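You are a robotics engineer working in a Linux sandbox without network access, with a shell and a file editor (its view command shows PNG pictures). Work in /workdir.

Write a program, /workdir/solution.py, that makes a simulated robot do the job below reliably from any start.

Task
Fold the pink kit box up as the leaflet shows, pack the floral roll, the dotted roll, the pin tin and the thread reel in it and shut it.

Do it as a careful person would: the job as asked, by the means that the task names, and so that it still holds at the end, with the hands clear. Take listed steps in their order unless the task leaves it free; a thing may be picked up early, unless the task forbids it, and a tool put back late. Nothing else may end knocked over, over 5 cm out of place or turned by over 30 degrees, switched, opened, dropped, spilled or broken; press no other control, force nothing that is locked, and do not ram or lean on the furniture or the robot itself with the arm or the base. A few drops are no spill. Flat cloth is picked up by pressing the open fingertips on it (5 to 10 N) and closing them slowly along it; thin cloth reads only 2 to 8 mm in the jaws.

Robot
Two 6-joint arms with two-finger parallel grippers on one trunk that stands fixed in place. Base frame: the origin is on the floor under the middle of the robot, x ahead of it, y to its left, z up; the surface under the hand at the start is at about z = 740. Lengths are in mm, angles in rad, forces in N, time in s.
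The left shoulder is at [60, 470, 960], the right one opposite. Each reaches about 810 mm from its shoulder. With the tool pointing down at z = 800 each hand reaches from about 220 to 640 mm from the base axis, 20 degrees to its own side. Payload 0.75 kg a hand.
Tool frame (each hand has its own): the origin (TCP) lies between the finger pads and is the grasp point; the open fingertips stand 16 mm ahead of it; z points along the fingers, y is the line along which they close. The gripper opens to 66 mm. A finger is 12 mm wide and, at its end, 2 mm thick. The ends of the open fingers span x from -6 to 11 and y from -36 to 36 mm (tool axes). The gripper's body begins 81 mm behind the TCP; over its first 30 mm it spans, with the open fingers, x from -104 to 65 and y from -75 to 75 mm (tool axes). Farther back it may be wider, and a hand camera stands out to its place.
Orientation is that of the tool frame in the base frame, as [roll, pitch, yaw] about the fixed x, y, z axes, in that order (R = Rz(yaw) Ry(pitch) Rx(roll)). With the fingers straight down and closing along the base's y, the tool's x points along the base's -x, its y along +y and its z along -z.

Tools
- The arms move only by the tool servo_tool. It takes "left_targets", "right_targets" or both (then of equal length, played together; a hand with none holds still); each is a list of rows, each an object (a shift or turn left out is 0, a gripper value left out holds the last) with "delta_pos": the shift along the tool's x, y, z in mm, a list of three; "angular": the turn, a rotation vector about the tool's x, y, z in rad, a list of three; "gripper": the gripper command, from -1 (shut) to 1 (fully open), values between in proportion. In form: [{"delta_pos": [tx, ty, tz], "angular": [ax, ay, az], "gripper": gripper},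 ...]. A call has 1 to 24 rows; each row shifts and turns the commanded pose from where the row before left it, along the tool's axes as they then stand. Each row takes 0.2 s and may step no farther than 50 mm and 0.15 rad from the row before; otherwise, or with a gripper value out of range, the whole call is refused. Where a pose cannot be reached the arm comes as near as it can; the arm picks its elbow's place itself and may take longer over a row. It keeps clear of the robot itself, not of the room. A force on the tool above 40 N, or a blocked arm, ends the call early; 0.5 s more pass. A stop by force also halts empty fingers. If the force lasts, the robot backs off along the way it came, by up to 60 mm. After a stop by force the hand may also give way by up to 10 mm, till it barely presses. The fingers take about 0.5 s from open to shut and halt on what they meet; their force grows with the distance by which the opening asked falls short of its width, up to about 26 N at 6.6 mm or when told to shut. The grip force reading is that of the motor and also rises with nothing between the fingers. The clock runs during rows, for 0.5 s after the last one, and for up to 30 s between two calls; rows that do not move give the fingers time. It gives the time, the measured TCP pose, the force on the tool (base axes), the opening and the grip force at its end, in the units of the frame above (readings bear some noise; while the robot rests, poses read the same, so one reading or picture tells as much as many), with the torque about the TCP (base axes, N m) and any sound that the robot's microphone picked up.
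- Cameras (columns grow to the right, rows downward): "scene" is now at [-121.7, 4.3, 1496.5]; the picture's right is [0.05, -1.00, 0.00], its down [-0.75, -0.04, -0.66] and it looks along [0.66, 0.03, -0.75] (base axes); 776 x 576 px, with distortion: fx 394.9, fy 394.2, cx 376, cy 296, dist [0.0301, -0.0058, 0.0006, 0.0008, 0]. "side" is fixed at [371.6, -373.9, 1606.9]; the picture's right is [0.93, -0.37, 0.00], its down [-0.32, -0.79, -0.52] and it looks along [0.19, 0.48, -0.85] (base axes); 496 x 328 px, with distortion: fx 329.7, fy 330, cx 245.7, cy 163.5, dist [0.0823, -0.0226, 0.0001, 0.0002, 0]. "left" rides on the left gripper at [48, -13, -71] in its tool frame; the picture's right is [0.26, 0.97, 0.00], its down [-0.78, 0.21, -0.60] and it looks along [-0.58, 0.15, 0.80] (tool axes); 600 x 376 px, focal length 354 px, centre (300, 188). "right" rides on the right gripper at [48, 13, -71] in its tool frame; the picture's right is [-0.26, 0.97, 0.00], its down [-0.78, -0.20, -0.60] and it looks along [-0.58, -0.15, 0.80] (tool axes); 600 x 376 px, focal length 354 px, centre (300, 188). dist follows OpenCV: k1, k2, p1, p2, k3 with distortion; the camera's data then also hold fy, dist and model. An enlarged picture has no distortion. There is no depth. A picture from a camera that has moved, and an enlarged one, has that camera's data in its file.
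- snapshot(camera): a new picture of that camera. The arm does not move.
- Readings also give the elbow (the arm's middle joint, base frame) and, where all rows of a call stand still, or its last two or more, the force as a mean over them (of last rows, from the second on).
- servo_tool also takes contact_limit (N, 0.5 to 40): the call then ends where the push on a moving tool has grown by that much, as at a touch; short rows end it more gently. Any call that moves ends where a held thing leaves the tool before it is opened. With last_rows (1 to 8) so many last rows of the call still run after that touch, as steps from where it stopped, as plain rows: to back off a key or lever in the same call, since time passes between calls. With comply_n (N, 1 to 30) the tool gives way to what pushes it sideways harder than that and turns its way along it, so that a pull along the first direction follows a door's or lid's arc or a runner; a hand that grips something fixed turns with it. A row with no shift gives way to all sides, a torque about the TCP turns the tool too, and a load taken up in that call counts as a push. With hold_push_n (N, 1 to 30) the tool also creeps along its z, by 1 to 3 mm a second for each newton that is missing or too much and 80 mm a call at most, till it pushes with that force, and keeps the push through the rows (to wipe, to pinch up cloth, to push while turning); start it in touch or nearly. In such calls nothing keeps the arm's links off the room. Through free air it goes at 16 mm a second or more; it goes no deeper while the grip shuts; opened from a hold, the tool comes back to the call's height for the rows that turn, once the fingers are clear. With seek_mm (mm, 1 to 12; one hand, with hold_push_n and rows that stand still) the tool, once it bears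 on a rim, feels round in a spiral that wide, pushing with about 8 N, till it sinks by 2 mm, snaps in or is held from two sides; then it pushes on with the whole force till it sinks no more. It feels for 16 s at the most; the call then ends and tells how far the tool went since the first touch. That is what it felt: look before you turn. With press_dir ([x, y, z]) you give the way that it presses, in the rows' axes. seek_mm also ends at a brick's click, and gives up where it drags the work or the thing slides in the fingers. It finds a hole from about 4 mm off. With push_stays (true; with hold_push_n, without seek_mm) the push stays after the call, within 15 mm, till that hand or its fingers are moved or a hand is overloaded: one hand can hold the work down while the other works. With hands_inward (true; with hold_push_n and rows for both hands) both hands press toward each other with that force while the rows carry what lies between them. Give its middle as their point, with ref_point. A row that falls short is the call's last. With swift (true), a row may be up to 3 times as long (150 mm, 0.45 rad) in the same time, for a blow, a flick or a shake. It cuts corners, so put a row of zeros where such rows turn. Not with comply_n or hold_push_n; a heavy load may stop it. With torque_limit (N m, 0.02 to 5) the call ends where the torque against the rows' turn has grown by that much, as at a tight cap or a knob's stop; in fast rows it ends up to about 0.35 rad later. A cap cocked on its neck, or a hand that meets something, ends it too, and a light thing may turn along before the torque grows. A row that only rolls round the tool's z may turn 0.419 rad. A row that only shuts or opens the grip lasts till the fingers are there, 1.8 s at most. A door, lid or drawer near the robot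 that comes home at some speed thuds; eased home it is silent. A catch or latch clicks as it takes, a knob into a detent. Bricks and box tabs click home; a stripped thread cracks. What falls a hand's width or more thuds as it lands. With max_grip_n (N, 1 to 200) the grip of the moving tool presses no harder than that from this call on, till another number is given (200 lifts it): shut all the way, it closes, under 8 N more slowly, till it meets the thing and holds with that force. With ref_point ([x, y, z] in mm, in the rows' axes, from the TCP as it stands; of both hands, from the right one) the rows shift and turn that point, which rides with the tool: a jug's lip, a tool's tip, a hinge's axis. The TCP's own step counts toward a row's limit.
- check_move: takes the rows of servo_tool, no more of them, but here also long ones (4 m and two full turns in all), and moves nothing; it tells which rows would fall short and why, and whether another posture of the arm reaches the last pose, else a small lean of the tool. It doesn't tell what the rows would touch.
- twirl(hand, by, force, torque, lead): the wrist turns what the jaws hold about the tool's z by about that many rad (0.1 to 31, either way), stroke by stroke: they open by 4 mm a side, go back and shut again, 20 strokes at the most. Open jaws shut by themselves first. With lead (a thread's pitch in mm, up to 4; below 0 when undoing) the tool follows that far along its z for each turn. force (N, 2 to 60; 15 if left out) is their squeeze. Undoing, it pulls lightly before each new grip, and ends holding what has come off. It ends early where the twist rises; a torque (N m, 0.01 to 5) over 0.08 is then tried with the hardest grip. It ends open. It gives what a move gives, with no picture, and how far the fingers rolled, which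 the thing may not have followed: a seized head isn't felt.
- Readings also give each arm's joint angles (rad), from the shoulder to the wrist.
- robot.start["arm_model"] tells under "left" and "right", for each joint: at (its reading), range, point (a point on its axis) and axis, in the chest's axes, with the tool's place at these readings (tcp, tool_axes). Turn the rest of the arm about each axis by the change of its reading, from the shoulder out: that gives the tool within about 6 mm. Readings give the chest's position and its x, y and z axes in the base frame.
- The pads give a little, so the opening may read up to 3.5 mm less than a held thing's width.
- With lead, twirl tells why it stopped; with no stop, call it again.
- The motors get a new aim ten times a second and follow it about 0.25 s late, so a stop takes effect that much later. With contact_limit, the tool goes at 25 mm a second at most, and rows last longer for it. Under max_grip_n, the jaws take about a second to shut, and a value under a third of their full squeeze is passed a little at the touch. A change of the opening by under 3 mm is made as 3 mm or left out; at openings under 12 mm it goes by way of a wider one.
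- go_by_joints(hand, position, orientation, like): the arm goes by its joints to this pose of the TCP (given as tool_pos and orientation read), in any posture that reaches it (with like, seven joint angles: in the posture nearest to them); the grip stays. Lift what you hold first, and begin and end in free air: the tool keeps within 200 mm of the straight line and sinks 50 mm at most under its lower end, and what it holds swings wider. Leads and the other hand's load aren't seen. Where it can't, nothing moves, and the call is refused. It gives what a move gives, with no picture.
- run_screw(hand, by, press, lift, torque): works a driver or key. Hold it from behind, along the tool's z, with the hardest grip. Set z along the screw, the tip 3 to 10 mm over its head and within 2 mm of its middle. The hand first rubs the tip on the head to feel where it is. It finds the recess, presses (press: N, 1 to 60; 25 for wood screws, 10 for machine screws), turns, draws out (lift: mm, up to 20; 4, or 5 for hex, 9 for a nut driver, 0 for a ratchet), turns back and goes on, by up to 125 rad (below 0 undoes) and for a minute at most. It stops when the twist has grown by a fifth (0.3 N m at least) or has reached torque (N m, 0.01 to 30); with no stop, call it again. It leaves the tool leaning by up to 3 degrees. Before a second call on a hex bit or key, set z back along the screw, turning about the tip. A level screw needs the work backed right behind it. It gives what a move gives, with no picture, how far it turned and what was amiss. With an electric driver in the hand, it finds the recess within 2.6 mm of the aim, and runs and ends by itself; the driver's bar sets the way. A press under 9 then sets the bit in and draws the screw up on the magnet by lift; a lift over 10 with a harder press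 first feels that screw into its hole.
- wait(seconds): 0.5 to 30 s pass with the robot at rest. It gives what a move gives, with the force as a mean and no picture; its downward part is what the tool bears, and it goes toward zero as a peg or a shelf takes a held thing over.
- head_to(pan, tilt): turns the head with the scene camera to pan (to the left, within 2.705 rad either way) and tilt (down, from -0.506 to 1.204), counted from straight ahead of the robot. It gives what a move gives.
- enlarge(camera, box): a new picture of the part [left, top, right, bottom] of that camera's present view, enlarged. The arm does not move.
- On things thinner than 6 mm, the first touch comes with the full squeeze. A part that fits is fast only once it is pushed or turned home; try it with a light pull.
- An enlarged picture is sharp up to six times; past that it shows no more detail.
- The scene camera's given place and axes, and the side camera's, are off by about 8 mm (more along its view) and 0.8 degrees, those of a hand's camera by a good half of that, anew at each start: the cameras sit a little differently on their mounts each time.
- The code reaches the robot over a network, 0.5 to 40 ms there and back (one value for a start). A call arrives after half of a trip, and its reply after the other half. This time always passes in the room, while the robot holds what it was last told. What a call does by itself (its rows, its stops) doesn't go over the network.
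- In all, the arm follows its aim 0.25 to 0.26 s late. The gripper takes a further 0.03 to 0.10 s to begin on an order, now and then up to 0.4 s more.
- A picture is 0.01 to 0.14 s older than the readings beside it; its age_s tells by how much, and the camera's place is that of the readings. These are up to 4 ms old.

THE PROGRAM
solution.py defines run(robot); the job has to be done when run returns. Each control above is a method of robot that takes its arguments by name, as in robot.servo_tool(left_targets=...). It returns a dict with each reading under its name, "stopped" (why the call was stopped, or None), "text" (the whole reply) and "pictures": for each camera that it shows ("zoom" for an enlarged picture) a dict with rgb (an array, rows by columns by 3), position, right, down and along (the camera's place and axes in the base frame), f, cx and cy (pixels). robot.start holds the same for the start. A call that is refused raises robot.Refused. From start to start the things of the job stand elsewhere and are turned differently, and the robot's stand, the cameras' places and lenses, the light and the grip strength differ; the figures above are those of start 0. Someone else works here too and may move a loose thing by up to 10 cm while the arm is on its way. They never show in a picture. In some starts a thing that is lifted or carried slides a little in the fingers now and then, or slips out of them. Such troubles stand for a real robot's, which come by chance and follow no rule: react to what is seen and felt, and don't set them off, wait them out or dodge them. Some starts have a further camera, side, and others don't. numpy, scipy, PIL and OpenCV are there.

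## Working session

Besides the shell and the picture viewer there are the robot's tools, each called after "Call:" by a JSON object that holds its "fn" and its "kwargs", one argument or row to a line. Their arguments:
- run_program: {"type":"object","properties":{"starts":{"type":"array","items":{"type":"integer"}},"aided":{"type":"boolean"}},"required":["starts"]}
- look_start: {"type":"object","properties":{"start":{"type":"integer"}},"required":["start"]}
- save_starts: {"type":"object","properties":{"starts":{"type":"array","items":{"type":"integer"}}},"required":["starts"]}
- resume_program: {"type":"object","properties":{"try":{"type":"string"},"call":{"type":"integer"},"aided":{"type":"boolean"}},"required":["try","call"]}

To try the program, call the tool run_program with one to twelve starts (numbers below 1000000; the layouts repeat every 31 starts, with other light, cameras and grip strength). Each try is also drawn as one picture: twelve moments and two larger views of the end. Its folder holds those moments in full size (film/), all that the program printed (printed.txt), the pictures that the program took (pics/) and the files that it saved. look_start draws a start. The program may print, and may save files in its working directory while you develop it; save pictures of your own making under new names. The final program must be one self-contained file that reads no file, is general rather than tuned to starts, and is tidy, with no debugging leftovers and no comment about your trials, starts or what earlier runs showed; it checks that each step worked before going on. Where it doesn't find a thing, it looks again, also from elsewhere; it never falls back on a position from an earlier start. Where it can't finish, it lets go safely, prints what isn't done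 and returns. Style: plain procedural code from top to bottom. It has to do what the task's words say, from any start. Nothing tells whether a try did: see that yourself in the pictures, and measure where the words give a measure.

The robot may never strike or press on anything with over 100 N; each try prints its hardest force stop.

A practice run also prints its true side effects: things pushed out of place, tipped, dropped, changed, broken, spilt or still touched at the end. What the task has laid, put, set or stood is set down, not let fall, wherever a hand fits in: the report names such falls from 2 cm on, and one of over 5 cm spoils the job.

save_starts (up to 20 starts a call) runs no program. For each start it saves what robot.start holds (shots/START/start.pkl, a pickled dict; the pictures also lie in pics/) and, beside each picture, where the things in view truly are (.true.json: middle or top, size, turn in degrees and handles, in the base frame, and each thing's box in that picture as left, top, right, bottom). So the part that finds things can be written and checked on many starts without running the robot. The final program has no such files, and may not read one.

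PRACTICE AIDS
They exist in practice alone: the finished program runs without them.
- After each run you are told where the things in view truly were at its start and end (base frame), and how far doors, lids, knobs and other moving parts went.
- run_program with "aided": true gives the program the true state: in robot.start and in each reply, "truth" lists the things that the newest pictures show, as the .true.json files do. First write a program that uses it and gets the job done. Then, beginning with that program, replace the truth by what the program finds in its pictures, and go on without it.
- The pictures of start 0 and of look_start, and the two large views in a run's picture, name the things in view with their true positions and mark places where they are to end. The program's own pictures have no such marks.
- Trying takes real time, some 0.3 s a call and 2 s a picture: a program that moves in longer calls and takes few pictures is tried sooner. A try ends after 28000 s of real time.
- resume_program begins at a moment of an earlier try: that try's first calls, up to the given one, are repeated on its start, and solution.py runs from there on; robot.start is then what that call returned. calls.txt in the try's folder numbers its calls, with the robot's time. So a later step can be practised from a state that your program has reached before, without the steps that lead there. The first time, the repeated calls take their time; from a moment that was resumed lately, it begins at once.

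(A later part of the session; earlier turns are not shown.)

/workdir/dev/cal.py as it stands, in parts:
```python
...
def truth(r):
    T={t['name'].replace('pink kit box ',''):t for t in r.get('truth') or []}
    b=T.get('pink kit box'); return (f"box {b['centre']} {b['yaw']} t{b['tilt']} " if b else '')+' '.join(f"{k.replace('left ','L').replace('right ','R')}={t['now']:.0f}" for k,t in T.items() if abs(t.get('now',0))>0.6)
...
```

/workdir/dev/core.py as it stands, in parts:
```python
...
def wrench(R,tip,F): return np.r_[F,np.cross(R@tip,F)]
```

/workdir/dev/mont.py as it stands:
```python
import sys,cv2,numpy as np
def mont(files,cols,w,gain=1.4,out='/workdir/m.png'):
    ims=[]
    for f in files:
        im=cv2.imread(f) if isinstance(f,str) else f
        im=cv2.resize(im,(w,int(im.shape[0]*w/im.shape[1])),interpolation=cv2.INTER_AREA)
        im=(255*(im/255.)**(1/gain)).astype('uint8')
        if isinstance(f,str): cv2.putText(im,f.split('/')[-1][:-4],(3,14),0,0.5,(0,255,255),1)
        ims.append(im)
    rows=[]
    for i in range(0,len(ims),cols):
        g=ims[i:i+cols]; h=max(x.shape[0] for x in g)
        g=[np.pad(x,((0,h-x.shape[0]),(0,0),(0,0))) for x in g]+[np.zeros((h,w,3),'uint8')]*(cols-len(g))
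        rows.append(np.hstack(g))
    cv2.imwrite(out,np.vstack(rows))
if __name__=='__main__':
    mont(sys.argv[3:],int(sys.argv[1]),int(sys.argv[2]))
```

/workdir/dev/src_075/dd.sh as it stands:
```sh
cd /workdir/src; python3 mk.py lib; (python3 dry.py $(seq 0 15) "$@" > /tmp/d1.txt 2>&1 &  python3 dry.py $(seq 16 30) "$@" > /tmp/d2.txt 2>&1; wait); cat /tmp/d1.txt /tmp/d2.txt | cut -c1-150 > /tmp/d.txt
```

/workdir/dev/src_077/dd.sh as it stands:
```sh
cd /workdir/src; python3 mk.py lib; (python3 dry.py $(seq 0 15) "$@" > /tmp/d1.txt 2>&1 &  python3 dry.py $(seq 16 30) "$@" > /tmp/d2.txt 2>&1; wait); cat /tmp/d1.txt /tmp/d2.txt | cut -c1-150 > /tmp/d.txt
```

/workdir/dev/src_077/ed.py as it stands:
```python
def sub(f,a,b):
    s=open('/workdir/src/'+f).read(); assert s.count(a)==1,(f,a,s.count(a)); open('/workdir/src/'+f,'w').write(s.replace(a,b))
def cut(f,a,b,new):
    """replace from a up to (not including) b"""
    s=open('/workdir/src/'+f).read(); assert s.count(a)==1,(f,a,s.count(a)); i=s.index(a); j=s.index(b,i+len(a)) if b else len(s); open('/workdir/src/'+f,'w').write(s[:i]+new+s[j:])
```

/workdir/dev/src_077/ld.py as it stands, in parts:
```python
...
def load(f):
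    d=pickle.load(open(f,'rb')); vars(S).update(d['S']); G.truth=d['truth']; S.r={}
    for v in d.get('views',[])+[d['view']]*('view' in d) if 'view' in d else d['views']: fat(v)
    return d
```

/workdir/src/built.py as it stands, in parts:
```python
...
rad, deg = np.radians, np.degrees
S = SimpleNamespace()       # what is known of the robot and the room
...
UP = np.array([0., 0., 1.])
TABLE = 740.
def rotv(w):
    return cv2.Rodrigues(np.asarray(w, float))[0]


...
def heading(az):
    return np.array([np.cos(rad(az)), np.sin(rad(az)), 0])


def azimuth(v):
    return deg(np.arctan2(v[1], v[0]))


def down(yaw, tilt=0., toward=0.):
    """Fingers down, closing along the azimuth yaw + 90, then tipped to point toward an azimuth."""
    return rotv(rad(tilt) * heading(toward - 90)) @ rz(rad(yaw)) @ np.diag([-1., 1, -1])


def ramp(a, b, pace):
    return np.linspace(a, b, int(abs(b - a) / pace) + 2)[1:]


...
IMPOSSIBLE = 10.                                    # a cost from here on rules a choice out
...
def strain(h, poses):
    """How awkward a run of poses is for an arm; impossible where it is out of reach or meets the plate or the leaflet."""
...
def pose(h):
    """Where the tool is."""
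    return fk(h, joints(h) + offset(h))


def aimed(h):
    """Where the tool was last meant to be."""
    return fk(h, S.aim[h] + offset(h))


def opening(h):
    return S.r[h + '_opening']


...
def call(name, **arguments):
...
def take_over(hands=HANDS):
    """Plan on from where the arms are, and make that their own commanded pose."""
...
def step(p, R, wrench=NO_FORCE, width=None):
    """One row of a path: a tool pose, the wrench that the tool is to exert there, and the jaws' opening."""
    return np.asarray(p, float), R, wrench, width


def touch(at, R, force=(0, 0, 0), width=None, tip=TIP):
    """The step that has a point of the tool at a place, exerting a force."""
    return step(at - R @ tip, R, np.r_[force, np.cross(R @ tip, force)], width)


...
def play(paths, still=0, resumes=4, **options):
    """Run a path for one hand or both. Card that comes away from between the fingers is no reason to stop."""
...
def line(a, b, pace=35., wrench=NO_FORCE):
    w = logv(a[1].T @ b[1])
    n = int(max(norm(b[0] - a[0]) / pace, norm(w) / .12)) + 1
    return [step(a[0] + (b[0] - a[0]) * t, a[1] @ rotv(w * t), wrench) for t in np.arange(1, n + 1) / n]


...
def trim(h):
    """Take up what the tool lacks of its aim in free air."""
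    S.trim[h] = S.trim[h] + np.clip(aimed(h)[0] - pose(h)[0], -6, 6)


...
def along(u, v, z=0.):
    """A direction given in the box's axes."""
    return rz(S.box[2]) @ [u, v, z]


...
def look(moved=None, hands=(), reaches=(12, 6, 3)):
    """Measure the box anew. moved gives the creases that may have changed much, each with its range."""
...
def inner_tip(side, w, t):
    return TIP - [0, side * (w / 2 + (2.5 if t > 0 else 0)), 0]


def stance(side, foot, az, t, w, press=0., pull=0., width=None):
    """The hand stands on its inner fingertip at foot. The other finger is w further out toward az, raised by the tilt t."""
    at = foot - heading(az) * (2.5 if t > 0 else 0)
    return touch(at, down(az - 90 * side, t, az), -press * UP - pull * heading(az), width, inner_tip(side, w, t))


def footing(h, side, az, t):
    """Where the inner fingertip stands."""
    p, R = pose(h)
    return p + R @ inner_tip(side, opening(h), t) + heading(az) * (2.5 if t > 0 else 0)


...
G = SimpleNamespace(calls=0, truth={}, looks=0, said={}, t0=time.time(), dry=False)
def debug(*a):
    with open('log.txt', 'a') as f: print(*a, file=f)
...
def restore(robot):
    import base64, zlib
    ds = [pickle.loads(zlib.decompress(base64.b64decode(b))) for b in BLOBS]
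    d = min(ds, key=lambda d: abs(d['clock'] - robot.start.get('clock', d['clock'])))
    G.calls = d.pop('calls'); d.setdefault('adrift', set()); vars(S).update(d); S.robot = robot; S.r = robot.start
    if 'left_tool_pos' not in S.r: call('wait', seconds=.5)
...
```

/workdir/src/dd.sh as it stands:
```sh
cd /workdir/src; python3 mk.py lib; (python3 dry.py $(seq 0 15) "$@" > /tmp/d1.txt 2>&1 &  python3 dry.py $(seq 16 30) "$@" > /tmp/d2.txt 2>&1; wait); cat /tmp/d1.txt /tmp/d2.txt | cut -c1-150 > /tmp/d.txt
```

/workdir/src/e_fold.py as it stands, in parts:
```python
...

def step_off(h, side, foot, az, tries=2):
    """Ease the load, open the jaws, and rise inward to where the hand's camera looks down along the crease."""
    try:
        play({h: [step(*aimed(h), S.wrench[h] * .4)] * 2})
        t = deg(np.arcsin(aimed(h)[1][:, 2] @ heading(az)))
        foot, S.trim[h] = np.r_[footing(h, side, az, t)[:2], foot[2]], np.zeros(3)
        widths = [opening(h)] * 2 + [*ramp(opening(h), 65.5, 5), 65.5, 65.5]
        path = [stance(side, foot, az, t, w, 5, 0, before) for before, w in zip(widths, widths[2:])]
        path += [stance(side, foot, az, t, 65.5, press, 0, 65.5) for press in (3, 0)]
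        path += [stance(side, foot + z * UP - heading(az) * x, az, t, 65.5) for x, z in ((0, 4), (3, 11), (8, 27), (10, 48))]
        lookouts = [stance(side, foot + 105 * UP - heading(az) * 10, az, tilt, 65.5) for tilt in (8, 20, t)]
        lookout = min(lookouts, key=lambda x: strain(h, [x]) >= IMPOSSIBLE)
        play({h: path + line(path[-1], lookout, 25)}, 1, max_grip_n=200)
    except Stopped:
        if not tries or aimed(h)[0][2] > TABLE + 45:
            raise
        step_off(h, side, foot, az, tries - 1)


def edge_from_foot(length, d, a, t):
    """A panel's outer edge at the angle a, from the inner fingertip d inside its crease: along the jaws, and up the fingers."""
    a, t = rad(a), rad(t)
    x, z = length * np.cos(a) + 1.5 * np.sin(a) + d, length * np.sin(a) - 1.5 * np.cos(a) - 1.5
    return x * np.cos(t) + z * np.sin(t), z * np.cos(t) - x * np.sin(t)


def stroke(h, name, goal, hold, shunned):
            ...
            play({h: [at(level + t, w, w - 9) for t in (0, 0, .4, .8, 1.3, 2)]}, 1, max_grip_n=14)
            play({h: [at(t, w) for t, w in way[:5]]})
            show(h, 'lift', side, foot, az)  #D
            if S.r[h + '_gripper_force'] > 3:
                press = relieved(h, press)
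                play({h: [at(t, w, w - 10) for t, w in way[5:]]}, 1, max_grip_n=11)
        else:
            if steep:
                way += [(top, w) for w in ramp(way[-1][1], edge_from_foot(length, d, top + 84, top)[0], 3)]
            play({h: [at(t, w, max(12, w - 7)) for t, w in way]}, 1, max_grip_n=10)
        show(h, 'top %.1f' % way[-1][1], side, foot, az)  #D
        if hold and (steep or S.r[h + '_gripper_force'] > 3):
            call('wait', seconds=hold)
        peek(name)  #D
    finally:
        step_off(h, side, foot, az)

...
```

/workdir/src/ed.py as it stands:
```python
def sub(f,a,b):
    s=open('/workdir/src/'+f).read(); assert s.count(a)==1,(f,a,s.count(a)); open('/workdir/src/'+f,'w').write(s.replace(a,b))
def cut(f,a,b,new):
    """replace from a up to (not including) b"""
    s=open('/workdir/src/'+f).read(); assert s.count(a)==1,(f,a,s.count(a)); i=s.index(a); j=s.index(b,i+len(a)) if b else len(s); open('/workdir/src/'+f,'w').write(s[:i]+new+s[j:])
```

View /workdir/m.png

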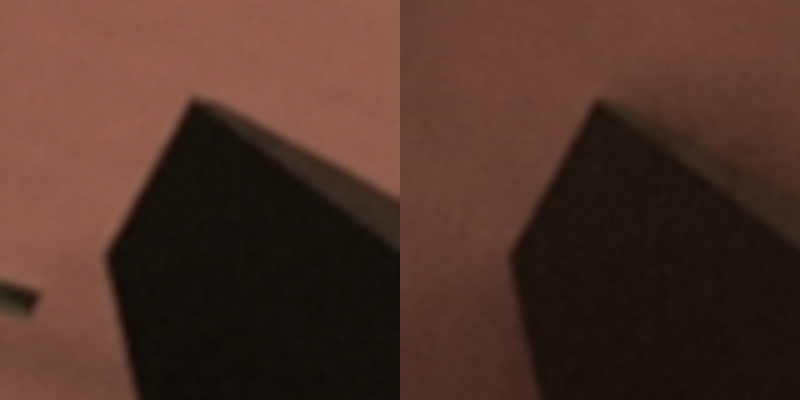

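```bash
cd /workdir/src; cat mk.py x5.py; ls ../runs/078_start101/*.pkl | tail -4; sed -n '/^def look/,/^def /p;/^def hand_view/,/^def /p;/^def view_of/,/^def /p' c_see.py; grep -n "^def " c_see.py | tr '\n' ' '
```

```text
"""mk.py [extra.py] [ck.pkl] [final]  -> ../solution.py"""
import sys,glob,base64,zlib,ast,re
final='final' in sys.argv
files=sorted(glob.glob('/workdir/src/[a-y]_*.py'))+([] if final else ['/workdir/src/z_dbg.py'])+[a for a in sys.argv[1:] if a.endswith('.py')]
src=''.join(open(f).read() for f in files)
if final: src=''.join(l for l in src.splitlines(True) if not l.rstrip().endswith('#D')).rstrip()+'\n'
if not final: src+='run=guarded(run)\n'
for a in sys.argv[1:]:
    if a.endswith('.pkl'): src+='BLOBS.append(%r)\n'%base64.b64encode(zlib.compress(open(a,'rb').read()))
    if '=' in a: src+=a+'\n'
ast.parse(src); open('/workdir/src/built.py' if 'lib' in sys.argv else '/workdir/solution.py','w').write(src)


def run(robot):
    restore(robot)
    take_over()
    S.station[0] = S.box[0]
    roll_in()
    play({'right': [pinch(0, 10, 30, (0, 0))]}, 2, max_grip_n=200)
    play({'right': [straddle(-110, 30, 30, 60, -1, width=65)]}, 2)
    go('right', raised(aimed('right'), 90), 22)
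    lift_off('left', 100, 36)
    park()
    S.ang.update(zip(FRONT, (52, 38, 70)))
    S.bent = set(SIDES + FRONT)
    look(dict(zip(FRONT, [(30, 100), (0, 100), (0, 115)])))
    fold_front()
    checkpoint('front')
../runs/078_start101/things_125.pkl
../runs/078_start101/things_135.pkl
../runs/078_start101/things_145.pkl
../runs/078_start101/things_155.pkl
def view_of(picture, camera):
    """A picture with its colours measured against the table's grey, and the arms as they stood."""
    rgb = cv2.GaussianBlur(picture['rgb'].astype('f4'), (0, 0), .8) + 4
    red, blue = np.log(rgb[..., 0] / rgb[..., 1]), np.log(rgb[..., 2] / rgb[..., 1])
    grey = (abs(red - .02) < .15) & (abs(blue + .15) < .2) & (rgb[..., 1] > 65)
    tint = (np.median(red[grey]), np.median(blue[grey])) if grey.mean() > .03 else (.01, -.15)
    red, blue = red - tint[0], blue - tint[1]
    return SimpleNamespace(
        camera=camera, q=joints(camera) if camera in HANDS else None, p=np.array(picture['position'], float), R=axes_of(picture),
        focal=np.array([picture['f'], picture.get('fy') or picture['f']]), centre=np.array([picture['cx'], picture['cy']]),
        size=np.array(red.shape[::-1]), red=red, blue=blue, light=rgb.max(2), flush=rgb[..., 0] - np.exp(tint[0]) * rgb[..., 1],
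        pink=np.clip((red - .12) / .16, 0, 1).astype('f4') * (red < .85) * (blue > -.24),
        arms=np.vstack([balls(h, joints(h) + offset(h), opening(h), h == camera) for h in HANDS]))


def eye(view, cal=None):
def hand_view(h):
    return view_of(call('snapshot', camera=h)['pictures'][h], h)


def scene_view(points, margin=25):
def look(moved=None, hands=(), reaches=(12, 6, 3)):
    """Measure the box anew. moved gives the creases that may have changed much, each with its range."""
    moved = moved or {}
    S.bent |= set(moved)
    for failures in range(3):
        corners = [x for name in moved for a in moved[name] for x in outlines({name: a})] + outlines()
        views = [scene_view(np.vstack(corners))] + [hand_view(h) for h in hands]
        record(views, moved, reaches)  #D
        if read_box(views, moved, reaches):
            compare(moved)  #D
            return views
        debug('LOOK FAILED', failures)  #D
        if failures:
            back_off()
            park()
        locate_box(overview(), S.box[2] + rad(np.arange(-48, 49, 4)))
        moved = {**{name: (max(0, S.ang[name] - 40), S.ang[name] + 40) for name in NAMES if name in S.bent and failures}, **moved}
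    raise Unfinished('the box could not be made out')


# ---------------------------------------------------------------- calibration

def fit_fingers(h, views):
3:def axes_of(picture): 8:def view_of(picture, camera): 23:def eye(view, cal=None): 32:def project(view, points, at=None): 38:def rays_of(view, pixels, at=None): 42:def sample(image, pixels): 46:def in_frame(view, pixels): 50:def hidden(p, points, arms): 59:def hand_view(h): 63:def scene_view(points, margin=25): 73:def overview(): 77:def from_above(view, *images): 85:def largest(mask): 90:def find_room(view): 109:def locate_box(view, yaws): 124:def match_rim(view, at, frames, reach, usable): 149:def rim_misfit(view, at, frames, index, pixels, normal): 164:def camera_slopes(view): 171:def adopt(x): 175:def fit_box(views, reaches, unsure=()): 208:def search_crease(views, name, low, high): 224:def read_box(views, moved, reaches): 242:def look(moved=None, hands=(), reaches=(12, 6, 3)): 264:def fit_fingers(h, views): 286:def viewpoints(h, target, count): 301:def calibrate(h, count, first=False): 314:def survey(): 
```

```bash
cd /workdir/src; python3 - <<'EOF'
import pickle,glob,sys
sys.path.insert(0,'.')
f=glob.glob('../runs/078_start101/look*_215.pkl')[0]
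d=pickle.load(open(f,'rb'))['S']; c=pickle.load(open('../runs/078_start101/ck_side1.pkl','rb'))
d['scene']=c['scene']; d['calls']=223; d['clock']=400
pickle.dump(d,open('ck_101.pkl','wb'))
EOF
cat > x6.py <<'EOF'


def state_now(tag):
    h = 'left'
    r = call('snapshot', camera=h); cv2.imwrite('my_%s.png' % tag, r['pictures'][h]['rgb'][..., ::-1])
    b = G.truth.get('pink kit box'); p, R = pose(h)
    debug(tag, 'box', b['centre'], b.get('tilt'), 'Lside', G.truth.get('left side', {}).get('now'), 'tcp', p, 'F', S.r[h + '_force'], 'w', opening(h))
    return b['centre'][2] > 747

def run(robot):
    restore(robot)
    take_over()
    h = 'left'; az = azimuth(along(-1, 0)); side = np.sign(aimed(h)[1][:, 1] @ heading(az))
    state_now('start')
    play({h: [step(*aimed(h), S.wrench[h] * .4)] * 2})
    t = deg(np.arcsin(aimed(h)[1][:, 2] @ heading(az)))
    foot = np.r_[footing(h, side, az, t)[:2], 744.]
    widths = [opening(h)] * 2 + [*ramp(opening(h), 65.5, 5), 65.5, 65.5]
    path = [stance(side, foot, az, t, w, 5, 0, before) for before, w in zip(widths, widths[2:])]
    play({h: path}, 1)
    state_now('open')
    def rise(t):
        play({h: [stance(side, foot + z * UP, az, t, 65.5) for z in (0, 4, 11, 18)]}, 1)
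    def lower(t, f):
        play({h: [stance(side, foot + z * UP, az, t, 65.5) for z in (11, 4, 0)] + [stance(side, foot, az, t, 65.5, f)]}, 1)
    rise(t)
    if not state_now('up'): return
    for name in PLAN:
        lower(t, 10)
        if name == 'untilt':
            for t in (25, 5):
                play({h: [stance(side, foot, az, x, 65.5, 10) for x in ramp(t + 19, t, 5)]}, 1)
                state_now('untilt%d' % t)
        if name == 'rock':
            def rocked(b):
                return touch(foot - 2.5 * heading(az), rotv(rad(b) * heading(az)) @ down(az - 90 * side, t, az), -10 * UP, None, inner_tip(side, 65.5, t))
            play({h: [rocked(b) for b in (5, 10, 15, 10, 5, 0, -5, -10, -15, -10, -5, 0)]}, 1)
        rise(t)
        if not state_now('after_' + name): return
EOF
python3 mk.py x6.py ck_101.pkl "PLAN=['untilt','rock']"
```

```text
(no output)
```

Call:
{"fn": "resume_program", "kwargs": {
  "try": "078_start101",
  "call": 223,
  "aided": true
}}

```text
start 101: the program ran to its end; ended at 413 s after 15 calls; force stops 2, the hardest at 44 N; side effects: none; picture: runs/079_start101/film.png
truly, at the start (base frame, mm): pink kit box middle [320.0, 414.0, 741.0], turned 18.0 degrees; floral roll middle [435.0, 94.0, 754.0], turned 66.0 degrees; pink kit box inside top [320.0, 415.0, 743.0], turned 18.0 degrees; dotted roll middle [485.0, -51.0, 754.0], turned -147.0 degrees; pin tin middle [325.0, -6.0, 750.0], turned -87.0 degrees; thread reel middle [321.0, 75.0, 757.0], turned 166.0 degrees; pink kit box right side middle [439.0, 451.0, 741.0], turned to 0.0 degrees (shut 90.0, open 0.0); pink kit box right front ear middle [469.0, 354.0, 741.0], turned to -0.0 degrees (shut 90.0, open 0.0); pink kit box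 right back ear middle [409.0, 545.0, 741.0], turned to 0.0 degrees (shut 90.0, open 0.0); pink kit box front wall middle [350.0, 319.0, 741.0], turned to -0.0 degrees (shut 90.0, open 0.0); pink kit box back wall middle [290.0, 508.0, 741.0], turned to -0.0 degrees (shut 90.0, open 0.0); pink kit box wall top middle [358.0, 294.0, 741.0], turned to -0.0 degrees (shut 90.0, open 0.0); pink kit box inner wall middle [366.0, 270.0, 741.0], turned to 0.0 degrees (shut 90.0, open 0.0); pink kit box left side middle [202.0, 376.0, 741.0], turned to 0.0 degrees (shut 90.0, open 0.0); pink kit box right lid wing middle [370.0, 635.0, 741.0], turned to 0.0 degrees (shut 90.0, open 0.0); pink kit box lid middle [262.0, 598.0, 741.0], turned to 0.0 degrees (shut 90.0, open 0.0)
truly, at the end (base frame, mm): pink kit box middle [421.0, 231.0, 742.0], turned 0.0 degrees; floral roll middle [574.0, -205.0, 754.0], turned -1.0 degrees; dotted roll middle [488.0, -203.0, 754.0], turned 178.0 degrees; pin tin middle [345.0, -241.0, 750.0], turned 0.0 degrees; thread reel middle [306.0, -166.0, 757.0], turned -166.0 degrees; pink kit box left side middle [314.0, 231.0, 763.0], turned to 75.9 degrees (shut 90.0, open 0.0); pink kit box left front ear middle [313.0, 129.0, 763.0], turned to -1.4 degrees (shut 90.0, open 0.0); pink kit box left back ear middle [313.0, 330.0, 763.0], turned to -1.4 degrees (shut 90.0, open 0.0); pink kit box front wall middle [421.0, 132.0, 742.0], turned to 0.0 degrees (shut 90.0, open 0.0); pink kit box back wall middle [421.0, 330.0, 742.0], turned to 0.0 degrees (shut 90.0, open 0.0); pink kit box wall top middle [421.0, 106.0, 742.0], turned to -0.0 degrees (shut 90.0, open 0.0); pink kit box inner wall middle [421.0, 80.0, 742.0], turned to 0.0 degrees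 (shut 90.0, open 0.0); pink kit box left lid wing middle [307.0, 427.0, 742.0], turned to 0.3 degrees (shut 90.0, open 0.0); pink kit box right side middle [526.0, 231.0, 764.0], turned to 81.3 degrees (shut 90.0, open 0.0); pink kit box lid middle [421.0, 424.0, 742.0], turned to -0.0 degrees (shut 90.0, open 0.0); pink kit box right front ear middle [526.0, 129.0, 764.0], turned to -1.2 degrees (shut 90.0, open 0.0)
truly, parts that move: pink kit box right side turns from 90 (shut) to 0 (open) degrees: 0 at the start, 0 to 139.2 on the way, 81.3 at the end; pink kit box right front ear turns from 90 (shut) to 0 (open) degrees: -0 at the start, -9.9 to -0 on the way, -1.2 at the end; pink kit box right back ear turns from 90 (shut) to 0 (open) degrees: 0 at the start, -9.9 to 0 on the way, -1.3 at the end; pink kit box front wall turns from 90 (shut) to 0 (open) degrees: -0 at the start, -0 to 0.1 on the way, 0 at the end; pink kit box back wall turns from 90 (shut) to 0 (open) degrees: -0 at the start, -1.2 to 0.1 on the way, 0 at the end; pink kit box wall top turns from 90 (shut) to 0 (open) degrees: -0 at the start, -0 to -0 on the way, -0 at the end; pink kit box inner wall turns from 90 (shut) to 0 (open) degrees: 0 at the start, 0 to 0 on the way, 0 at the end; pink kit box left side turns from 90 (shut) to 0 (open) degrees: 0 at the start, 0 to 134.7 on the way, 75.9 at the end
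```

```bash
cd /workdir; grep -v TEXT runs/079_start101/log.txt | cut -c1-170; cd runs/079_start101; ls my_*; cd ../..; python3 dev/mont.py 3 330 runs/079_start101/my_{open,up,after_untilt}.png
```

```text
start box [420.0, 229.0, 741.0] 0 Lside 134.5 tcp [339.1 230.6 761. ] F [3.1, -1.2, 1.0] w 13.0
open box [418.0, 231.0, 741.0] 0 Lside 75.9 tcp [319.5 231.6 778.8] F [0.4, -0.3, 8.9] w 64.0
up box [421.0, 231.0, 762.0] 2 Lside 75.9 tcp [320.7 231.2 797.7] F [5.0, -2.8, -4.2] w 65.8
untilt25 box [421.0, 231.0, 741.0] 0 Lside 75.9 tcp [310.6 231.2 772.9] F [3.1, -1.8, 15.9] w 64.0
untilt5 box [421.0, 231.0, 741.0] 0 Lside 75.9 tcp [301.5 230.7 762.9] F [1.4, -1.3, 13.3] w 65.3
after_untilt box [421.0, 231.0, 742.0] 0 Lside 75.9 tcp [301.4 230.3 780.4] F [-0.1, -0.9, -3.3] w 65.6
my_after_untilt.png
my_open.png
my_start.png
my_untilt25.png
my_untilt5.png
my_up.png
```

View /workdir/m.png

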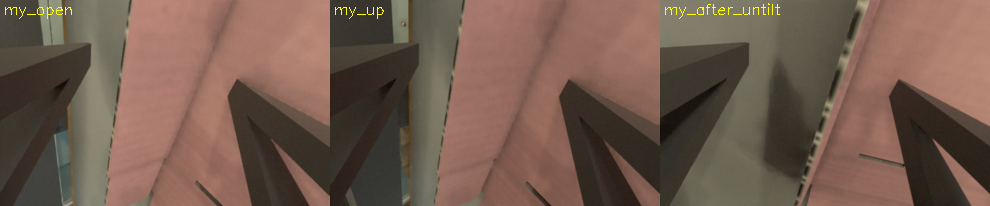

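```bash
cd /workdir/src; cat > /tmp/e.py <<'EOF'
from ed import *
cut('e_fold.py', 'def step_off(h', 'def edge_from_foot', '''def step_off(h, side, foot, az, tries=2):
    """Ease the load, open the jaws, and rise to where the hand's camera looks down along the crease.

    The hand first comes upright on the spot: a tipped fingertip may have dug in, and would take the card along."""
    try:
        play({h: [step(*aimed(h), S.wrench[h] * .4)] * 2})
        t = deg(np.arcsin(aimed(h)[1][:, 2] @ heading(az)))
        foot, S.trim[h] = np.r_[footing(h, side, az, t)[:2], foot[2]], np.zeros(3)
        widths, upright = [opening(h)] * 2 + [*ramp(opening(h), 65.5, 5), 65.5, 65.5], min(t, 5)
        path = [stance(side, foot, az, t, w, 5, 0, before) for before, w in zip(widths, widths[2:])]
        play({h: path}, 1, max_grip_n=200)
        play({h: [stance(side, foot, az, tilt, 65.5, 10) for tilt in ramp(t, upright, 5)]}, 1)
        path = [stance(side, foot + z * UP, az, upright, 65.5) for z in (0, 4, 11, 27, 50)]
        lookouts = [stance(side, foot + 105 * UP - heading(az) * 10, az, tilt, 65.5) for tilt in (8, 20, t)]
        lookout = min(lookouts, key=lambda x: strain(h, [x]) >= IMPOSSIBLE)
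        play({h: path + line(path[-1], lookout, 25)}, 1)
    except Stopped:
        if not tries or aimed(h)[0][2] > TABLE + 45:
            raise
        step_off(h, side, foot, az, tries - 1)


''')
sub('e_fold.py', 'top + 84, top)[0], 3)]', 'top + 84, top)[0], 2)]')
EOF
PYTHONPATH=. python3 /tmp/e.py; sed -n '/^def step_off/,/^def stroke/p' e_fold.py | tail -14; cat > x7.py <<'EOF'


def run(robot):
    restore(robot)
    take_over()
    h = 'left'; az = azimuth(along(-1, 0)); side = np.sign(aimed(h)[1][:, 1] @ heading(az))
    step_off(h, side, np.array([0, 0, 744.]), az)
    look({'left side': (38, 120)}, ['left'])
EOF
python3 mk.py x7.py ck_101.pkl
```

```text
    except Stopped:
        if not tries or aimed(h)[0][2] > TABLE + 45:
            raise
        step_off(h, side, foot, az, tries - 1)


def edge_from_foot(length, d, a, t):
    """A panel's outer edge at the angle a, from the inner fingertip d inside its crease: along the jaws, and up the fingers."""
    a, t = rad(a), rad(t)
    x, z = length * np.cos(a) + 1.5 * np.sin(a) + d, length * np.sin(a) - 1.5 * np.cos(a) - 1.5
    return x * np.cos(t) + z * np.sin(t), z * np.cos(t) - x * np.sin(t)


def stroke(h, name, goal, hold, shunned):
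```

Call:
{"fn": "resume_program", "kwargs": {
  "try": "078_start101",
  "call": 223,
  "aided": true
}}

```text
start 101: the program ran to its end; ended at 410 s after 8 calls; force stops 0; side effects: none; picture: runs/080_start101/film.png
truly, at the start (base frame, mm): pink kit box middle [320.0, 414.0, 741.0], turned 18.0 degrees; floral roll middle [435.0, 94.0, 754.0], turned 66.0 degrees; pink kit box inside top [320.0, 415.0, 743.0], turned 18.0 degrees; dotted roll middle [485.0, -51.0, 754.0], turned -147.0 degrees; pin tin middle [325.0, -6.0, 750.0], turned -87.0 degrees; thread reel middle [321.0, 75.0, 757.0], turned 166.0 degrees; pink kit box right side middle [439.0, 451.0, 741.0], turned to 0.0 degrees (shut 90.0, open 0.0); pink kit box right front ear middle [469.0, 354.0, 741.0], turned to -0.0 degrees (shut 90.0, open 0.0); pink kit box right back ear middle [409.0, 545.0, 741.0], turned to 0.0 degrees (shut 90.0, open 0.0); pink kit box front wall middle [350.0, 319.0, 741.0], turned to -0.0 degrees (shut 90.0, open 0.0); pink kit box back wall middle [290.0, 508.0, 741.0], turned to -0.0 degrees (shut 90.0, open 0.0); pink kit box wall top middle [358.0, 294.0, 741.0], turned to -0.0 degrees (shut 90.0, open 0.0); pink kit box inner wall middle [366.0, 270.0, 741.0], turned to 0.0 degrees (shut 90.0, open 0.0); pink kit box left side middle [202.0, 376.0, 741.0], turned to 0.0 degrees (shut 90.0, open 0.0); pink kit box right lid wing middle [370.0, 635.0, 741.0], turned to 0.0 degrees (shut 90.0, open 0.0); pink kit box lid middle [262.0, 598.0, 741.0], turned to 0.0 degrees (shut 90.0, open 0.0)
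truly, at the end (base frame, mm): pink kit box middle [418.0, 231.0, 742.0], turned 0.0 degrees; floral roll middle [574.0, -205.0, 754.0], turned -1.0 degrees; pink kit box inside top [418.0, 233.0, 743.0], turned 0.0 degrees; dotted roll middle [488.0, -203.0, 754.0], turned 178.0 degrees; pin tin middle [345.0, -241.0, 750.0], turned 0.0 degrees; thread reel middle [306.0, -166.0, 757.0], turned -166.0 degrees; pink kit box left side middle [311.0, 232.0, 763.0], turned to 75.9 degrees (shut 90.0, open 0.0); pink kit box left front ear middle [310.0, 130.0, 763.0], turned to -1.4 degrees (shut 90.0, open 0.0); pink kit box left back ear middle [311.0, 330.0, 763.0], turned to -1.4 degrees (shut 90.0, open 0.0); pink kit box front wall middle [417.0, 132.0, 742.0], turned to 0.1 degrees (shut 90.0, open 0.0); pink kit box back wall middle [418.0, 331.0, 742.0], turned to 0.0 degrees (shut 90.0, open 0.0); pink kit box wall top middle [417.0, 106.0, 742.0], turned to 0.0 degrees (shut 90.0, open 0.0); pink kit box inner wall middle [417.0, 81.0, 742.0], turned to 0.0 degrees (shut 90.0, open 0.0); pink kit box right side middle [523.0, 231.0, 764.0], turned to 81.3 degrees (shut 90.0, open 0.0); pink kit box left lid wing middle [305.0, 428.0, 742.0], turned to 0.0 degrees (shut 90.0, open 0.0); pink kit box right front ear middle [523.0, 129.0, 764.0], turned to -1.2 degrees (shut 90.0, open 0.0)
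truly, parts that move: pink kit box right side turns from 90 (shut) to 0 (open) degrees: 0 at the start, 0 to 81.3 on the way, 81.3 at the end; pink kit box right front ear turns from 90 (shut) to 0 (open) degrees: -0 at the start, -1.2 to -0 on the way, -1.2 at the end; pink kit box right back ear turns from 90 (shut) to 0 (open) degrees: 0 at the start, -1.3 to 0 on the way, -1.3 at the end; pink kit box front wall turns from 90 (shut) to 0 (open) degrees: -0 at the start, -0 to 0.1 on the way, 0.1 at the end; pink kit box back wall turns from 90 (shut) to 0 (open) degrees: -0 at the start, -0 to -0 on the way, 0 at the end; pink kit box wall top turns from 90 (shut) to 0 (open) degrees: -0 at the start, -0 to -0 on the way, 0 at the end; pink kit box inner wall turns from 90 (shut) to 0 (open) degrees: 0 at the start, 0 to 0 on the way, 0 at the end; pink kit box left side turns from 90 (shut) to 0 (open) degrees: 0 at the start, 0 to 134.5 on the way, 75.9 at the end
```

```bash
cd /workdir/src; sh dd.sh; grep -c done /tmp/d.txt; grep -v -e '=====' -e done /tmp/d.txt | grep -v -E 'strain [0-9]\.[0-9]+ gap [0-9]{2,} lim 0\.[1-9]' | sort | uniq -c | sort -rn | head; python3 mk.py final; cd ..; wc solution.py; python3 -m pyflakes solution.py 2>&1 | head; grep -n -i -E 'debug|truth|open\(|pickle|start [0-9]|trial|#D|checkpoint|peek|\bnote\(|\bshow\(|G\.' solution.py | head; awk 'length>140' solution.py | wc -l
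```

```text
31
      1    !! right park strain 10.02 gap 99 lim 0.22 err 0 jump 0.44
      1    !! left raise_panel/stroke/grazing_tilt strain 10.02 gap 460 lim 0.61 err 0 jump 0.33
      1    !! left raise_panel/stroke/grazing_tilt strain 10.02 gap 343 lim 0.81 err 0 jump 0.22
 1812 12494 85419 solution.py
python3.13: No module named pyflakes
56:    return np.linalg.norm(v, axis=-1)
189:    return q + np.linalg.pinv(jacobian(h, q)[:3]) @ (S.r[h + '_tool_pos'] - fk(h, q)[0])
247:    """One row of a path: a tool pose, the wrench that the tool is to exert there, and the jaws' opening."""
532:    u, _, v = np.linalg.svd(np.stack([picture['right'], picture['down'], picture['along']], 1))
731:            x -= np.linalg.solve(weights, pull)
733:    return shares, np.linalg.inv(np.linalg.inv(weights)[:30, :30])
798:    root = np.linalg.cholesky(S.knowledge).T
1189:    The hand first comes upright on the spot: a tipped fingertip may have dug in, and would take the card along."""
1369:        return raise_panel(max(SIDES, key=S.ang.get), 68, 86)
1590:    S.ang.update(zip(FRONT, (90, 66, 114)))
2
```

```bash
cd /workdir; cat > /tmp/lint.py <<'EOF'
import ast,builtins,re,collections
src=open('/workdir/solution.py').read(); t=ast.parse(src)
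top=set()
for n in t.body:
    if isinstance(n,(ast.FunctionDef,ast.ClassDef)): top.add(n.name)
    elif isinstance(n,(ast.Import,ast.ImportFrom)): top|={(a.asname or a.name) for a in n.names}
    else: top|={x.id for x in ast.walk(n) if isinstance(x,ast.Name) and isinstance(x.ctx,ast.Store)}
loads=collections.Counter(x.id for x in ast.walk(t) if isinstance(x,ast.Name) and isinstance(x.ctx,ast.Load))
print('unused top', [k for k in top if not loads[k]])
for f in t.body:
    if isinstance(f,ast.FunctionDef):
        st={x.id for x in ast.walk(f) if isinstance(x,ast.Name) and isinstance(x.ctx,ast.Store)}|{a.arg for x in ast.walk(f) if isinstance(x,ast.arguments) for a in x.args+([x.vararg] if x.vararg else [])+([x.kwarg] if x.kwarg else [])}|{x.name for x in ast.walk(f) if isinstance(x,(ast.FunctionDef,ast.ExceptHandler)) and x is not f and x.name}
        ld={x.id for x in ast.walk(f) if isinstance(x,ast.Name) and isinstance(x.ctx,ast.Load)}
        if st-ld-{'_'}: print(f.name,'unused',st-ld-{'_'})
        if ld-st-top-set(dir(builtins)): print(f.name,'undefined',ld-st-top-set(dir(builtins)))
        if st&top: print(f.name,'shadows',st&top)
a=collections.Counter(re.findall(r'\bS\.(\w+)',src)); print({k:v for k,v in a.items() if v<3})
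EOF
python3 /tmp/lint.py; awk 'length>140 {print NR": "$0}' solution.py; sed -n '/^def survey/,/^# ---/p;/^def find_things/,/^def grasp/p' solution.py
```

```text
unused top ['run']
call shadows {'name'}
park undefined {'height'}
box_panels shadows {'name'}
lineage shadows {'name'}
placed shadows {'name'}
outlines shadows {'name'}
cast shadows {'eye'}
match_rim shadows {'shift'}
fit_box shadows {'name'}
search_crease shadows {'name'}
read_box shadows {'name'}
look shadows {'name'}
solid shadows {'name'}
thing_colours shadows {'name'}
find_in shadows {'name'}
find_things shadows {'name'}
grasp shadows {'lean'}
obstacles shadows {'name'}
picks shadows {'name', 'lean'}
in_the_way shadows {'name'}
plan_aside shadows {'name', 'lean'}
plan_into_box shadows {'name', 'lean'}
take shadows {'shift', 'name', 'lean'}
shift shadows {'name', 'lean'}
clear_station shadows {'name'}
packed shadows {'name'}
pack shadows {'name'}
reach_of shadows {'name'}
choose_foot shadows {'name'}
stroke shadows {'name'}
fold_over shadows {'name'}
raise_panel shadows {'name'}
side_grip shadows {'name', 'lean'}
under_plate shadows {'name'}
slide_is_clear shadows {'name'}
slide_box shadows {'name', 'lean'}
bring_to_station shadows {'name'}
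fold_sides shadows {'name'}
clamp_side shadows {'name', 'lean'}
ear_path shadows {'name'}
sweep_ear shadows {'name', 'lean', 'sway'}
fold_ear shadows {'name'}
fold_ears shadows {'name'}
straddle shadows {'lean'}
scoop_front shadows {'lean'}
roll_step shadows {'lean'}
pinch shadows {'lean'}
roll_in shadows {'lean'}
press_wall_top shadows {'lean'}
fold_front shadows {'name'}
fold_wings shadows {'name'}
flap_grip shadows {'lean'}
lid_push shadows {'lean'}
corner_grip shadows {'lean'}
front_finger shadows {'lean'}
lift_lid shadows {'lean'}
swing_lid shadows {'lean'}
{}
1031:     lookouts = [(goal[0] + shift, goal[1]) for shift in ([0, 0, 100], [45, 0, 100], [0, -60, 100], [0, 60, 100], [0, -110, 130], [0, 110, 130])]
1525:     way = [(-184, 2.5, 38, 0), (-165, 2.5, 38, 1), (-157, 18, 38, 1), (-142, 36, 36, 1), (-118, 44, 32, 3), (-95, 44, 29, 5), (-81, 41, 28, 5)]
def survey():
    """Find the table, the leaflet and the flat blank, and calibrate on the blank."""
    call('head_to', pan=0., tilt=.95)
    play({h: route(h, (np.array([290., 520. * SIGN[h], 960.]), down(0)), 180, 66) for h in HANDS})
    S.scene = view_of(call('snapshot', camera='scene')['pictures']['scene'], 'scene')
    view = overview()
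    find_room(view)
    locate_box(view, rad(np.arange(-180, 180, 4)))
    look(reaches=(24, 12, 6, 3))
    calibrate('left', 6, True)
    calibrate('right', 4, True)
    find_room(view)


# ---------------------------------------------------------------- the things
def find_things(names):
    """Find things with the scene camera; look for those that it misses with the hands' cameras."""
    view = overview()
    places = {name: find_in(view, name) for name in names}
    missing = lambda: [name for name in names if places[name] is None]
    if missing():
        park()
        view = overview()
        places.update({name: find_in(view, name) for name in missing()})
    lookouts = [('right', S.things[name][:2]) for name in missing() if name in S.things]
    for h, (x, y) in lookouts + [('left', S.box[:2]), ('right', (300, -150)), ('right', (480, -200)), ('left', (300, 200))]:
        if not missing():
            break
        for goal in viewpoints(h, np.array([x, y, TABLE]), 2):
            if missing() and attempt(travel, h, goal, 110, 66, 2):
                view = hand_view(h)
                places.update({name: find_in(view, name) for name in missing()})
        park(h)
    if missing():
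        raise Unfinished('the %s could not be found' % missing()[0])
    S.things.update(places)


def grasp(place, az, lean, rise=0.):
```

```bash
cd /workdir/src; cat > /tmp/e.py <<'EOF'
from ed import *
sub('d_things.py', '''    lookouts = [(goal[0] + shift, goal[1]) for shift in ([0, 0, 100], [45, 0, 100], [0, -60, 100], [0, 60, 100], [0, -110, 130], [0, 110, 130])]
''', '''    asides = [0, 0, 100], [45, 0, 100], [0, -60, 100], [0, 60, 100], [0, -110, 130], [0, 110, 130]
    lookouts = [(goal[0] + aside, goal[1]) for aside in asides]
''')
sub('f_two.py', '''(-142, 36, 36, 1), (-118, 44, 32, 3)''', '''(-142, 36, 36, 1),
           (-118, 44, 32, 3)''')
EOF
PYTHONPATH=. python3 /tmp/e.py; python3 mk.py final; cd ..; python3 -c "import solution"; cp solution.py dev/final_081.py; cp -r src dev/src_081
```

```text
(no output)
```

Call:
{"fn": "run_program", "kwargs": {
  "starts": [186,187,188,189,190,191,192,193,194,195]
}}

```text
start 186: the program ran to its end; ended at 1141 s after 565 calls; force stops 0; side effects: none; picture: runs/081_start186/film.png
truly, at the start (base frame, mm): pink kit box middle [550.0, 267.0, 741.0], turned 4.0 degrees; floral roll middle [587.0, -66.0, 754.0], turned -55.0 degrees; pink kit box inside top [550.0, 269.0, 743.0], turned 4.0 degrees; dotted roll middle [597.0, -192.0, 754.0], turned -45.0 degrees; pin tin middle [416.0, -183.0, 750.0], turned -107.0 degrees; thread reel middle [486.0, -79.0, 757.0], turned -180.0 degrees; pink kit box left front ear middle [434.0, 156.0, 741.0], turned to -0.0 degrees (shut 90.0, open 0.0); pink kit box left side middle [426.0, 258.0, 741.0], turned to 0.0 degrees (shut 90.0, open 0.0); pink kit box wall top middle [559.0, 142.0, 741.0], turned to -0.0 degrees (shut 90.0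, open 0.0); pink kit box front wall middle [557.0, 168.0, 741.0], turned to -0.0 degrees (shut 90.0, open 0.0); pink kit box inner wall middle [561.0, 117.0, 741.0], turned to 0.0 degrees (shut 90.0, open 0.0); pink kit box left back ear middle [419.0, 356.0, 741.0], turned to 0.0 degrees (shut 90.0, open 0.0); pink kit box back wall middle [543.0, 366.0, 741.0], turned to -0.0 degrees (shut 90.0, open 0.0); pink kit box left lid wing middle [422.0, 454.0, 741.0], turned to 0.0 degrees (shut 90.0, open 0.0); pink kit box right front ear middle [681.0, 174.0, 741.0], turned to -0.0 degrees (shut 90.0, open 0.0); pink kit box right side middle [674.0, 276.0, 741.0], turned to 0.0 degrees (shut 90.0, open 0.0)
truly, at the end (base frame, mm): pink kit box middle [390.0, 57.0, 741.0], turned 2.0 degrees; floral roll middle [447.0, 67.0, 757.0], turned 0.0 degrees; pink kit box inside top [390.0, 59.0, 743.0], turned 2.0 degrees; dotted roll middle [332.0, 58.0, 757.0], turned 4.0 degrees; pin tin middle [389.0, 43.0, 753.0], turned 3.0 degrees; thread reel middle [392.0, 102.0, 760.0], turned -57.0 degrees; pink kit box left back ear middle [311.0, 128.0, 764.0], turned to 89.8 degrees (shut 90.0, open 0.0); pink kit box left front ear middle [320.0, -19.0, 764.0], turned to 89.6 degrees (shut 90.0, open 0.0); pink kit box back wall middle [387.0, 135.0, 764.0], turned to 87.4 degrees (shut 90.0, open 0.0); pink kit box wall top middle [393.0, -16.0, 786.0], turned to 94.9 degrees (shut 90.0, open 0.0); pink kit box front wall middle [393.0, -19.0, 764.0], turned to 89.4 degrees (shut 90.0, open 0.0); pink kit box inner wall middle [393.0, -12.0, 764.0], turned to 84.2 degrees (shut 90.0, open 0.0); pink kit box lid flap middle [393.0, -8.0, 762.0], turned to 84.4 degrees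 (shut 90.0, open 0.0); pink kit box right back ear middle [463.0, 134.0, 763.0], turned to 89.5 degrees (shut 90.0, open 0.0); pink kit box right front ear middle [465.0, -13.0, 763.0], turned to 89.6 degrees (shut 90.0, open 0.0); pink kit box lid middle [390.0, 64.0, 783.0], turned to 95.2 degrees (shut 90.0, open 0.0)
truly, parts that move: pink kit box left front ear turns from 90 (shut) to 0 (open) degrees: -0 at the start, -6.4 to 148.5 on the way, 89.6 at the end; pink kit box left side turns from 90 (shut) to 0 (open) degrees: 0 at the start, 0 to 137.5 on the way, 89.8 at the end; pink kit box wall top turns from 90 (shut) to 0 (open) degrees: -0 at the start, -0 to 94.9 on the way, 94.9 at the end; pink kit box front wall turns from 90 (shut) to 0 (open) degrees: -0 at the start, -0.1 to 91.1 on the way, 89.4 at the end; pink kit box inner wall turns from 90 (shut) to 0 (open) degrees: 0 at the start, 0 to 111.2 on the way, 84.2 at the end; pink kit box left back ear turns from 90 (shut) to 0 (open) degrees: 0 at the start, -6.4 to 162.1 on the way, 89.8 at the end; pink kit box back wall turns from 90 (shut) to 0 (open) degrees: -0 at the start, -0.2 to 90.6 on the way, 87.4 at the end; pink kit box left lid wing turns from 90 (shut) to 0 (open) degrees: 0 at the start, 0 to 167.2 on the way, 99.4 at the end
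The box is folded, packed and shut.

start 187: the program ran to its end; ended at 1135 s after 576 calls; force stops 0; side effects: none; picture: runs/081_start187/film.png
truly, at the start (base frame, mm): pink kit box middle [367.0, 251.0, 741.0], turned -10.0 degrees; floral roll middle [446.0, -67.0, 754.0], turned -73.0 degrees; pink kit box inside top [367.0, 253.0, 743.0], turned -10.0 degrees; dotted roll middle [371.0, -201.0, 754.0], turned 104.0 degrees; pin tin middle [260.0, -169.0, 750.0], turned -125.0 degrees; thread reel middle [338.0, -105.0, 757.0], turned 168.0 degrees; pink kit box front wall middle [350.0, 153.0, 741.0], turned to -0.0 degrees (shut 90.0, open 0.0); pink kit box wall top middle [346.0, 128.0, 741.0], turned to -0.0 degrees (shut 90.0, open 0.0); pink kit box inner wall middle [341.0, 103.0, 741.0], turned to 0.0 degrees (shut 90.0, open 0.0); pink kit box left front ear middle [227.0, 172.0, 741.0], turned to -0.0 degrees (shut 90.0, open 0.0); pink kit box left side middle [245.0, 272.0, 741.0], turned to 0.0 degrees (shut 90.0, open 0.0); pink kit box right front ear middle [472.0, 130.0, 741.0], turned to -0.0 degrees (shut 90.0, open 0.0); pink kit box right side middle [489.0, 230.0, 741.0], turned to 0.0 degrees (shut 90.0, open 0.0); pink kit box back wall middle [384.0, 349.0, 741.0], turned to -0.0 degrees (shut 90.0, open 0.0); pink kit box left back ear middle [262.0, 370.0, 741.0], turned to 0.0 degrees (shut 90.0, open 0.0); pink kit box right back ear middle [506.0, 327.0, 741.0], turned to 0.0 degrees (shut 90.0, open 0.0)
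truly, at the end (base frame, mm): pink kit box middle [388.0, 46.0, 741.0], turned 1.0 degrees; floral roll middle [445.0, 47.0, 757.0], turned 180.0 degrees; pink kit box inside top [387.0, 47.0, 743.0], turned 1.0 degrees; dotted roll middle [330.0, 43.0, 757.0], turned -179.0 degrees; pin tin middle [388.0, 31.0, 753.0], turned -178.0 degrees; thread reel middle [389.0, 84.0, 760.0], turned -71.0 degrees; pink kit box left front ear middle [316.0, -29.0, 764.0], turned to 89.6 degrees (shut 90.0, open 0.0); pink kit box wall top middle [389.0, -28.0, 786.0], turned to 94.9 degrees (shut 90.0, open 0.0); pink kit box front wall middle [389.0, -31.0, 764.0], turned to 89.4 degrees (shut 90.0, open 0.0); pink kit box inner wall middle [388.0, -24.0, 764.0], turned to 84.2 degrees (shut 90.0, open 0.0); pink kit box lid flap middle [388.0, -20.0, 762.0], turned to 84.4 degrees (shut 90.0, open 0.0); pink kit box left back ear middle [310.0, 118.0, 764.0], turned to 89.6 degrees (shut 90.0, open 0.0); pink kit box back wall middle [386.0, 123.0, 764.0], turned to 87.4 degrees (shut 90.0, open 0.0); pink kit box right front ear middle [461.0, -27.0, 764.0], turned to 89.6 degrees (shut 90.0, open 0.0); pink kit box right back ear middle [462.0, 120.0, 764.0], turned to 89.4 degrees (shut 90.0, open 0.0); pink kit box left side middle [286.0, 44.0, 764.0], turned to 89.8 degrees (shut 90.0, open 0.0)
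truly, parts that move: pink kit box front wall turns from 90 (shut) to 0 (open) degrees: -0 at the start, -0 to 89.4 on the way, 89.4 at the end; pink kit box wall top turns from 90 (shut) to 0 (open) degrees: -0 at the start, -0 to 95 on the way, 94.9 at the end; pink kit box inner wall turns from 90 (shut) to 0 (open) degrees: 0 at the start, 0 to 88.8 on the way, 84.2 at the end; pink kit box left front ear turns from 90 (shut) to 0 (open) degrees: -0 at the start, -0 to 89.6 on the way, 89.6 at the end; pink kit box left side turns from 90 (shut) to 0 (open) degrees: 0 at the start, 0 to 89.8 on the way, 89.8 at the end; pink kit box right front ear turns from 90 (shut) to 0 (open) degrees: -0 at the start, -8.2 to 89.6 on the way, 89.6 at the end; pink kit box right side turns from 90 (shut) to 0 (open) degrees: 0 at the start, 0 to 138.3 on the way, 90.9 at the end; pink kit box back wall turns from 90 (shut) to 0 (open) degrees: -0 at the start, -0 to 90.7 on the way, 87.4 at the end
The box is folded, packed and shut.

start 188: the program ran to its end; ended at 1100 s after 572 calls; force stops 1, the hardest at 52 N; side effects: none; picture: runs/081_start188/film.png
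truly, at the start (base frame, mm): pink kit box middle [394.0, 224.0, 741.0], turned -71.0 degrees; floral roll middle [510.0, -2.0, 754.0], turned -66.0 degrees; pink kit box inside top [396.0, 224.0, 743.0], turned -71.0 degrees; dotted roll middle [464.0, -139.0, 754.0], turned 97.0 degrees; pin tin middle [331.0, -125.0, 750.0], turned -96.0 degrees; thread reel middle [316.0, -40.0, 757.0], turned -166.0 degrees; pink kit box front wall middle [300.0, 191.0, 741.0], turned to -0.0 degrees (shut 90.0, open 0.0); pink kit box wall top middle [276.0, 183.0, 741.0], turned to -0.0 degrees (shut 90.0, open 0.0); pink kit box right side middle [435.0, 107.0, 741.0], turned to 0.0 degrees (shut 90.0, open 0.0); pink kit box inner wall middle [252.0, 175.0, 741.0], turned to 0.0 degrees (shut 90.0, open 0.0); pink kit box right front ear middle [339.0, 73.0, 741.0], turned to -0.0 degrees (shut 90.0, open 0.0); pink kit box back wall middle [488.0, 256.0, 741.0], turned to -0.0 degrees (shut 90.0, open 0.0); pink kit box left side middle [353.0, 341.0, 741.0], turned to 0.0 degrees (shut 90.0, open 0.0); pink kit box left front ear middle [257.0, 308.0, 741.0], turned to -0.0 degrees (shut 90.0, open 0.0); pink kit box right back ear middle [528.0, 139.0, 741.0], turned to 0.0 degrees (shut 90.0, open 0.0); pink kit box left back ear middle [447.0, 373.0, 741.0], turned to 0.0 degrees (shut 90.0, open 0.0)
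truly, at the end (base frame, mm): pink kit box middle [395.0, 53.0, 742.0], turned -1.0 degrees; floral roll middle [450.0, 58.0, 757.0], turned 0.0 degrees; pink kit box inside top [395.0, 55.0, 743.0], turned -1.0 degrees; dotted roll middle [336.0, 60.0, 757.0], turned 180.0 degrees; pin tin middle [393.0, 37.0, 753.0], turned -1.0 degrees; thread reel middle [396.0, 100.0, 760.0], turned -169.0 degrees; pink kit box wall top middle [393.0, -20.0, 786.0], turned to 94.9 degrees (shut 90.0, open 0.0); pink kit box left front ear middle [320.0, -19.0, 764.0], turned to 89.6 degrees (shut 90.0, open 0.0); pink kit box left back ear middle [320.0, 128.0, 764.0], turned to 89.4 degrees (shut 90.0, open 0.0); pink kit box front wall middle [393.0, -23.0, 764.0], turned to 89.4 degrees (shut 90.0, open 0.0); pink kit box back wall middle [396.0, 131.0, 764.0], turned to 87.4 degrees (shut 90.0, open 0.0); pink kit box inner wall middle [393.0, -16.0, 764.0], turned to 84.2 degrees (shut 90.0, open 0.0); pink kit box lid flap middle [394.0, -12.0, 762.0], turned to 84.4 degrees (shut 90.0, open 0.0); pink kit box right front ear middle [466.0, -21.0, 763.0], turned to 89.6 degrees (shut 90.0, open 0.0); pink kit box right back ear middle [472.0, 125.0, 763.0], turned to 89.5 degrees (shut 90.0, open 0.0); pink kit box left lid wing middle [300.0, 60.0, 766.0], turned to 98.4 degrees (shut 90.0, open 0.0)
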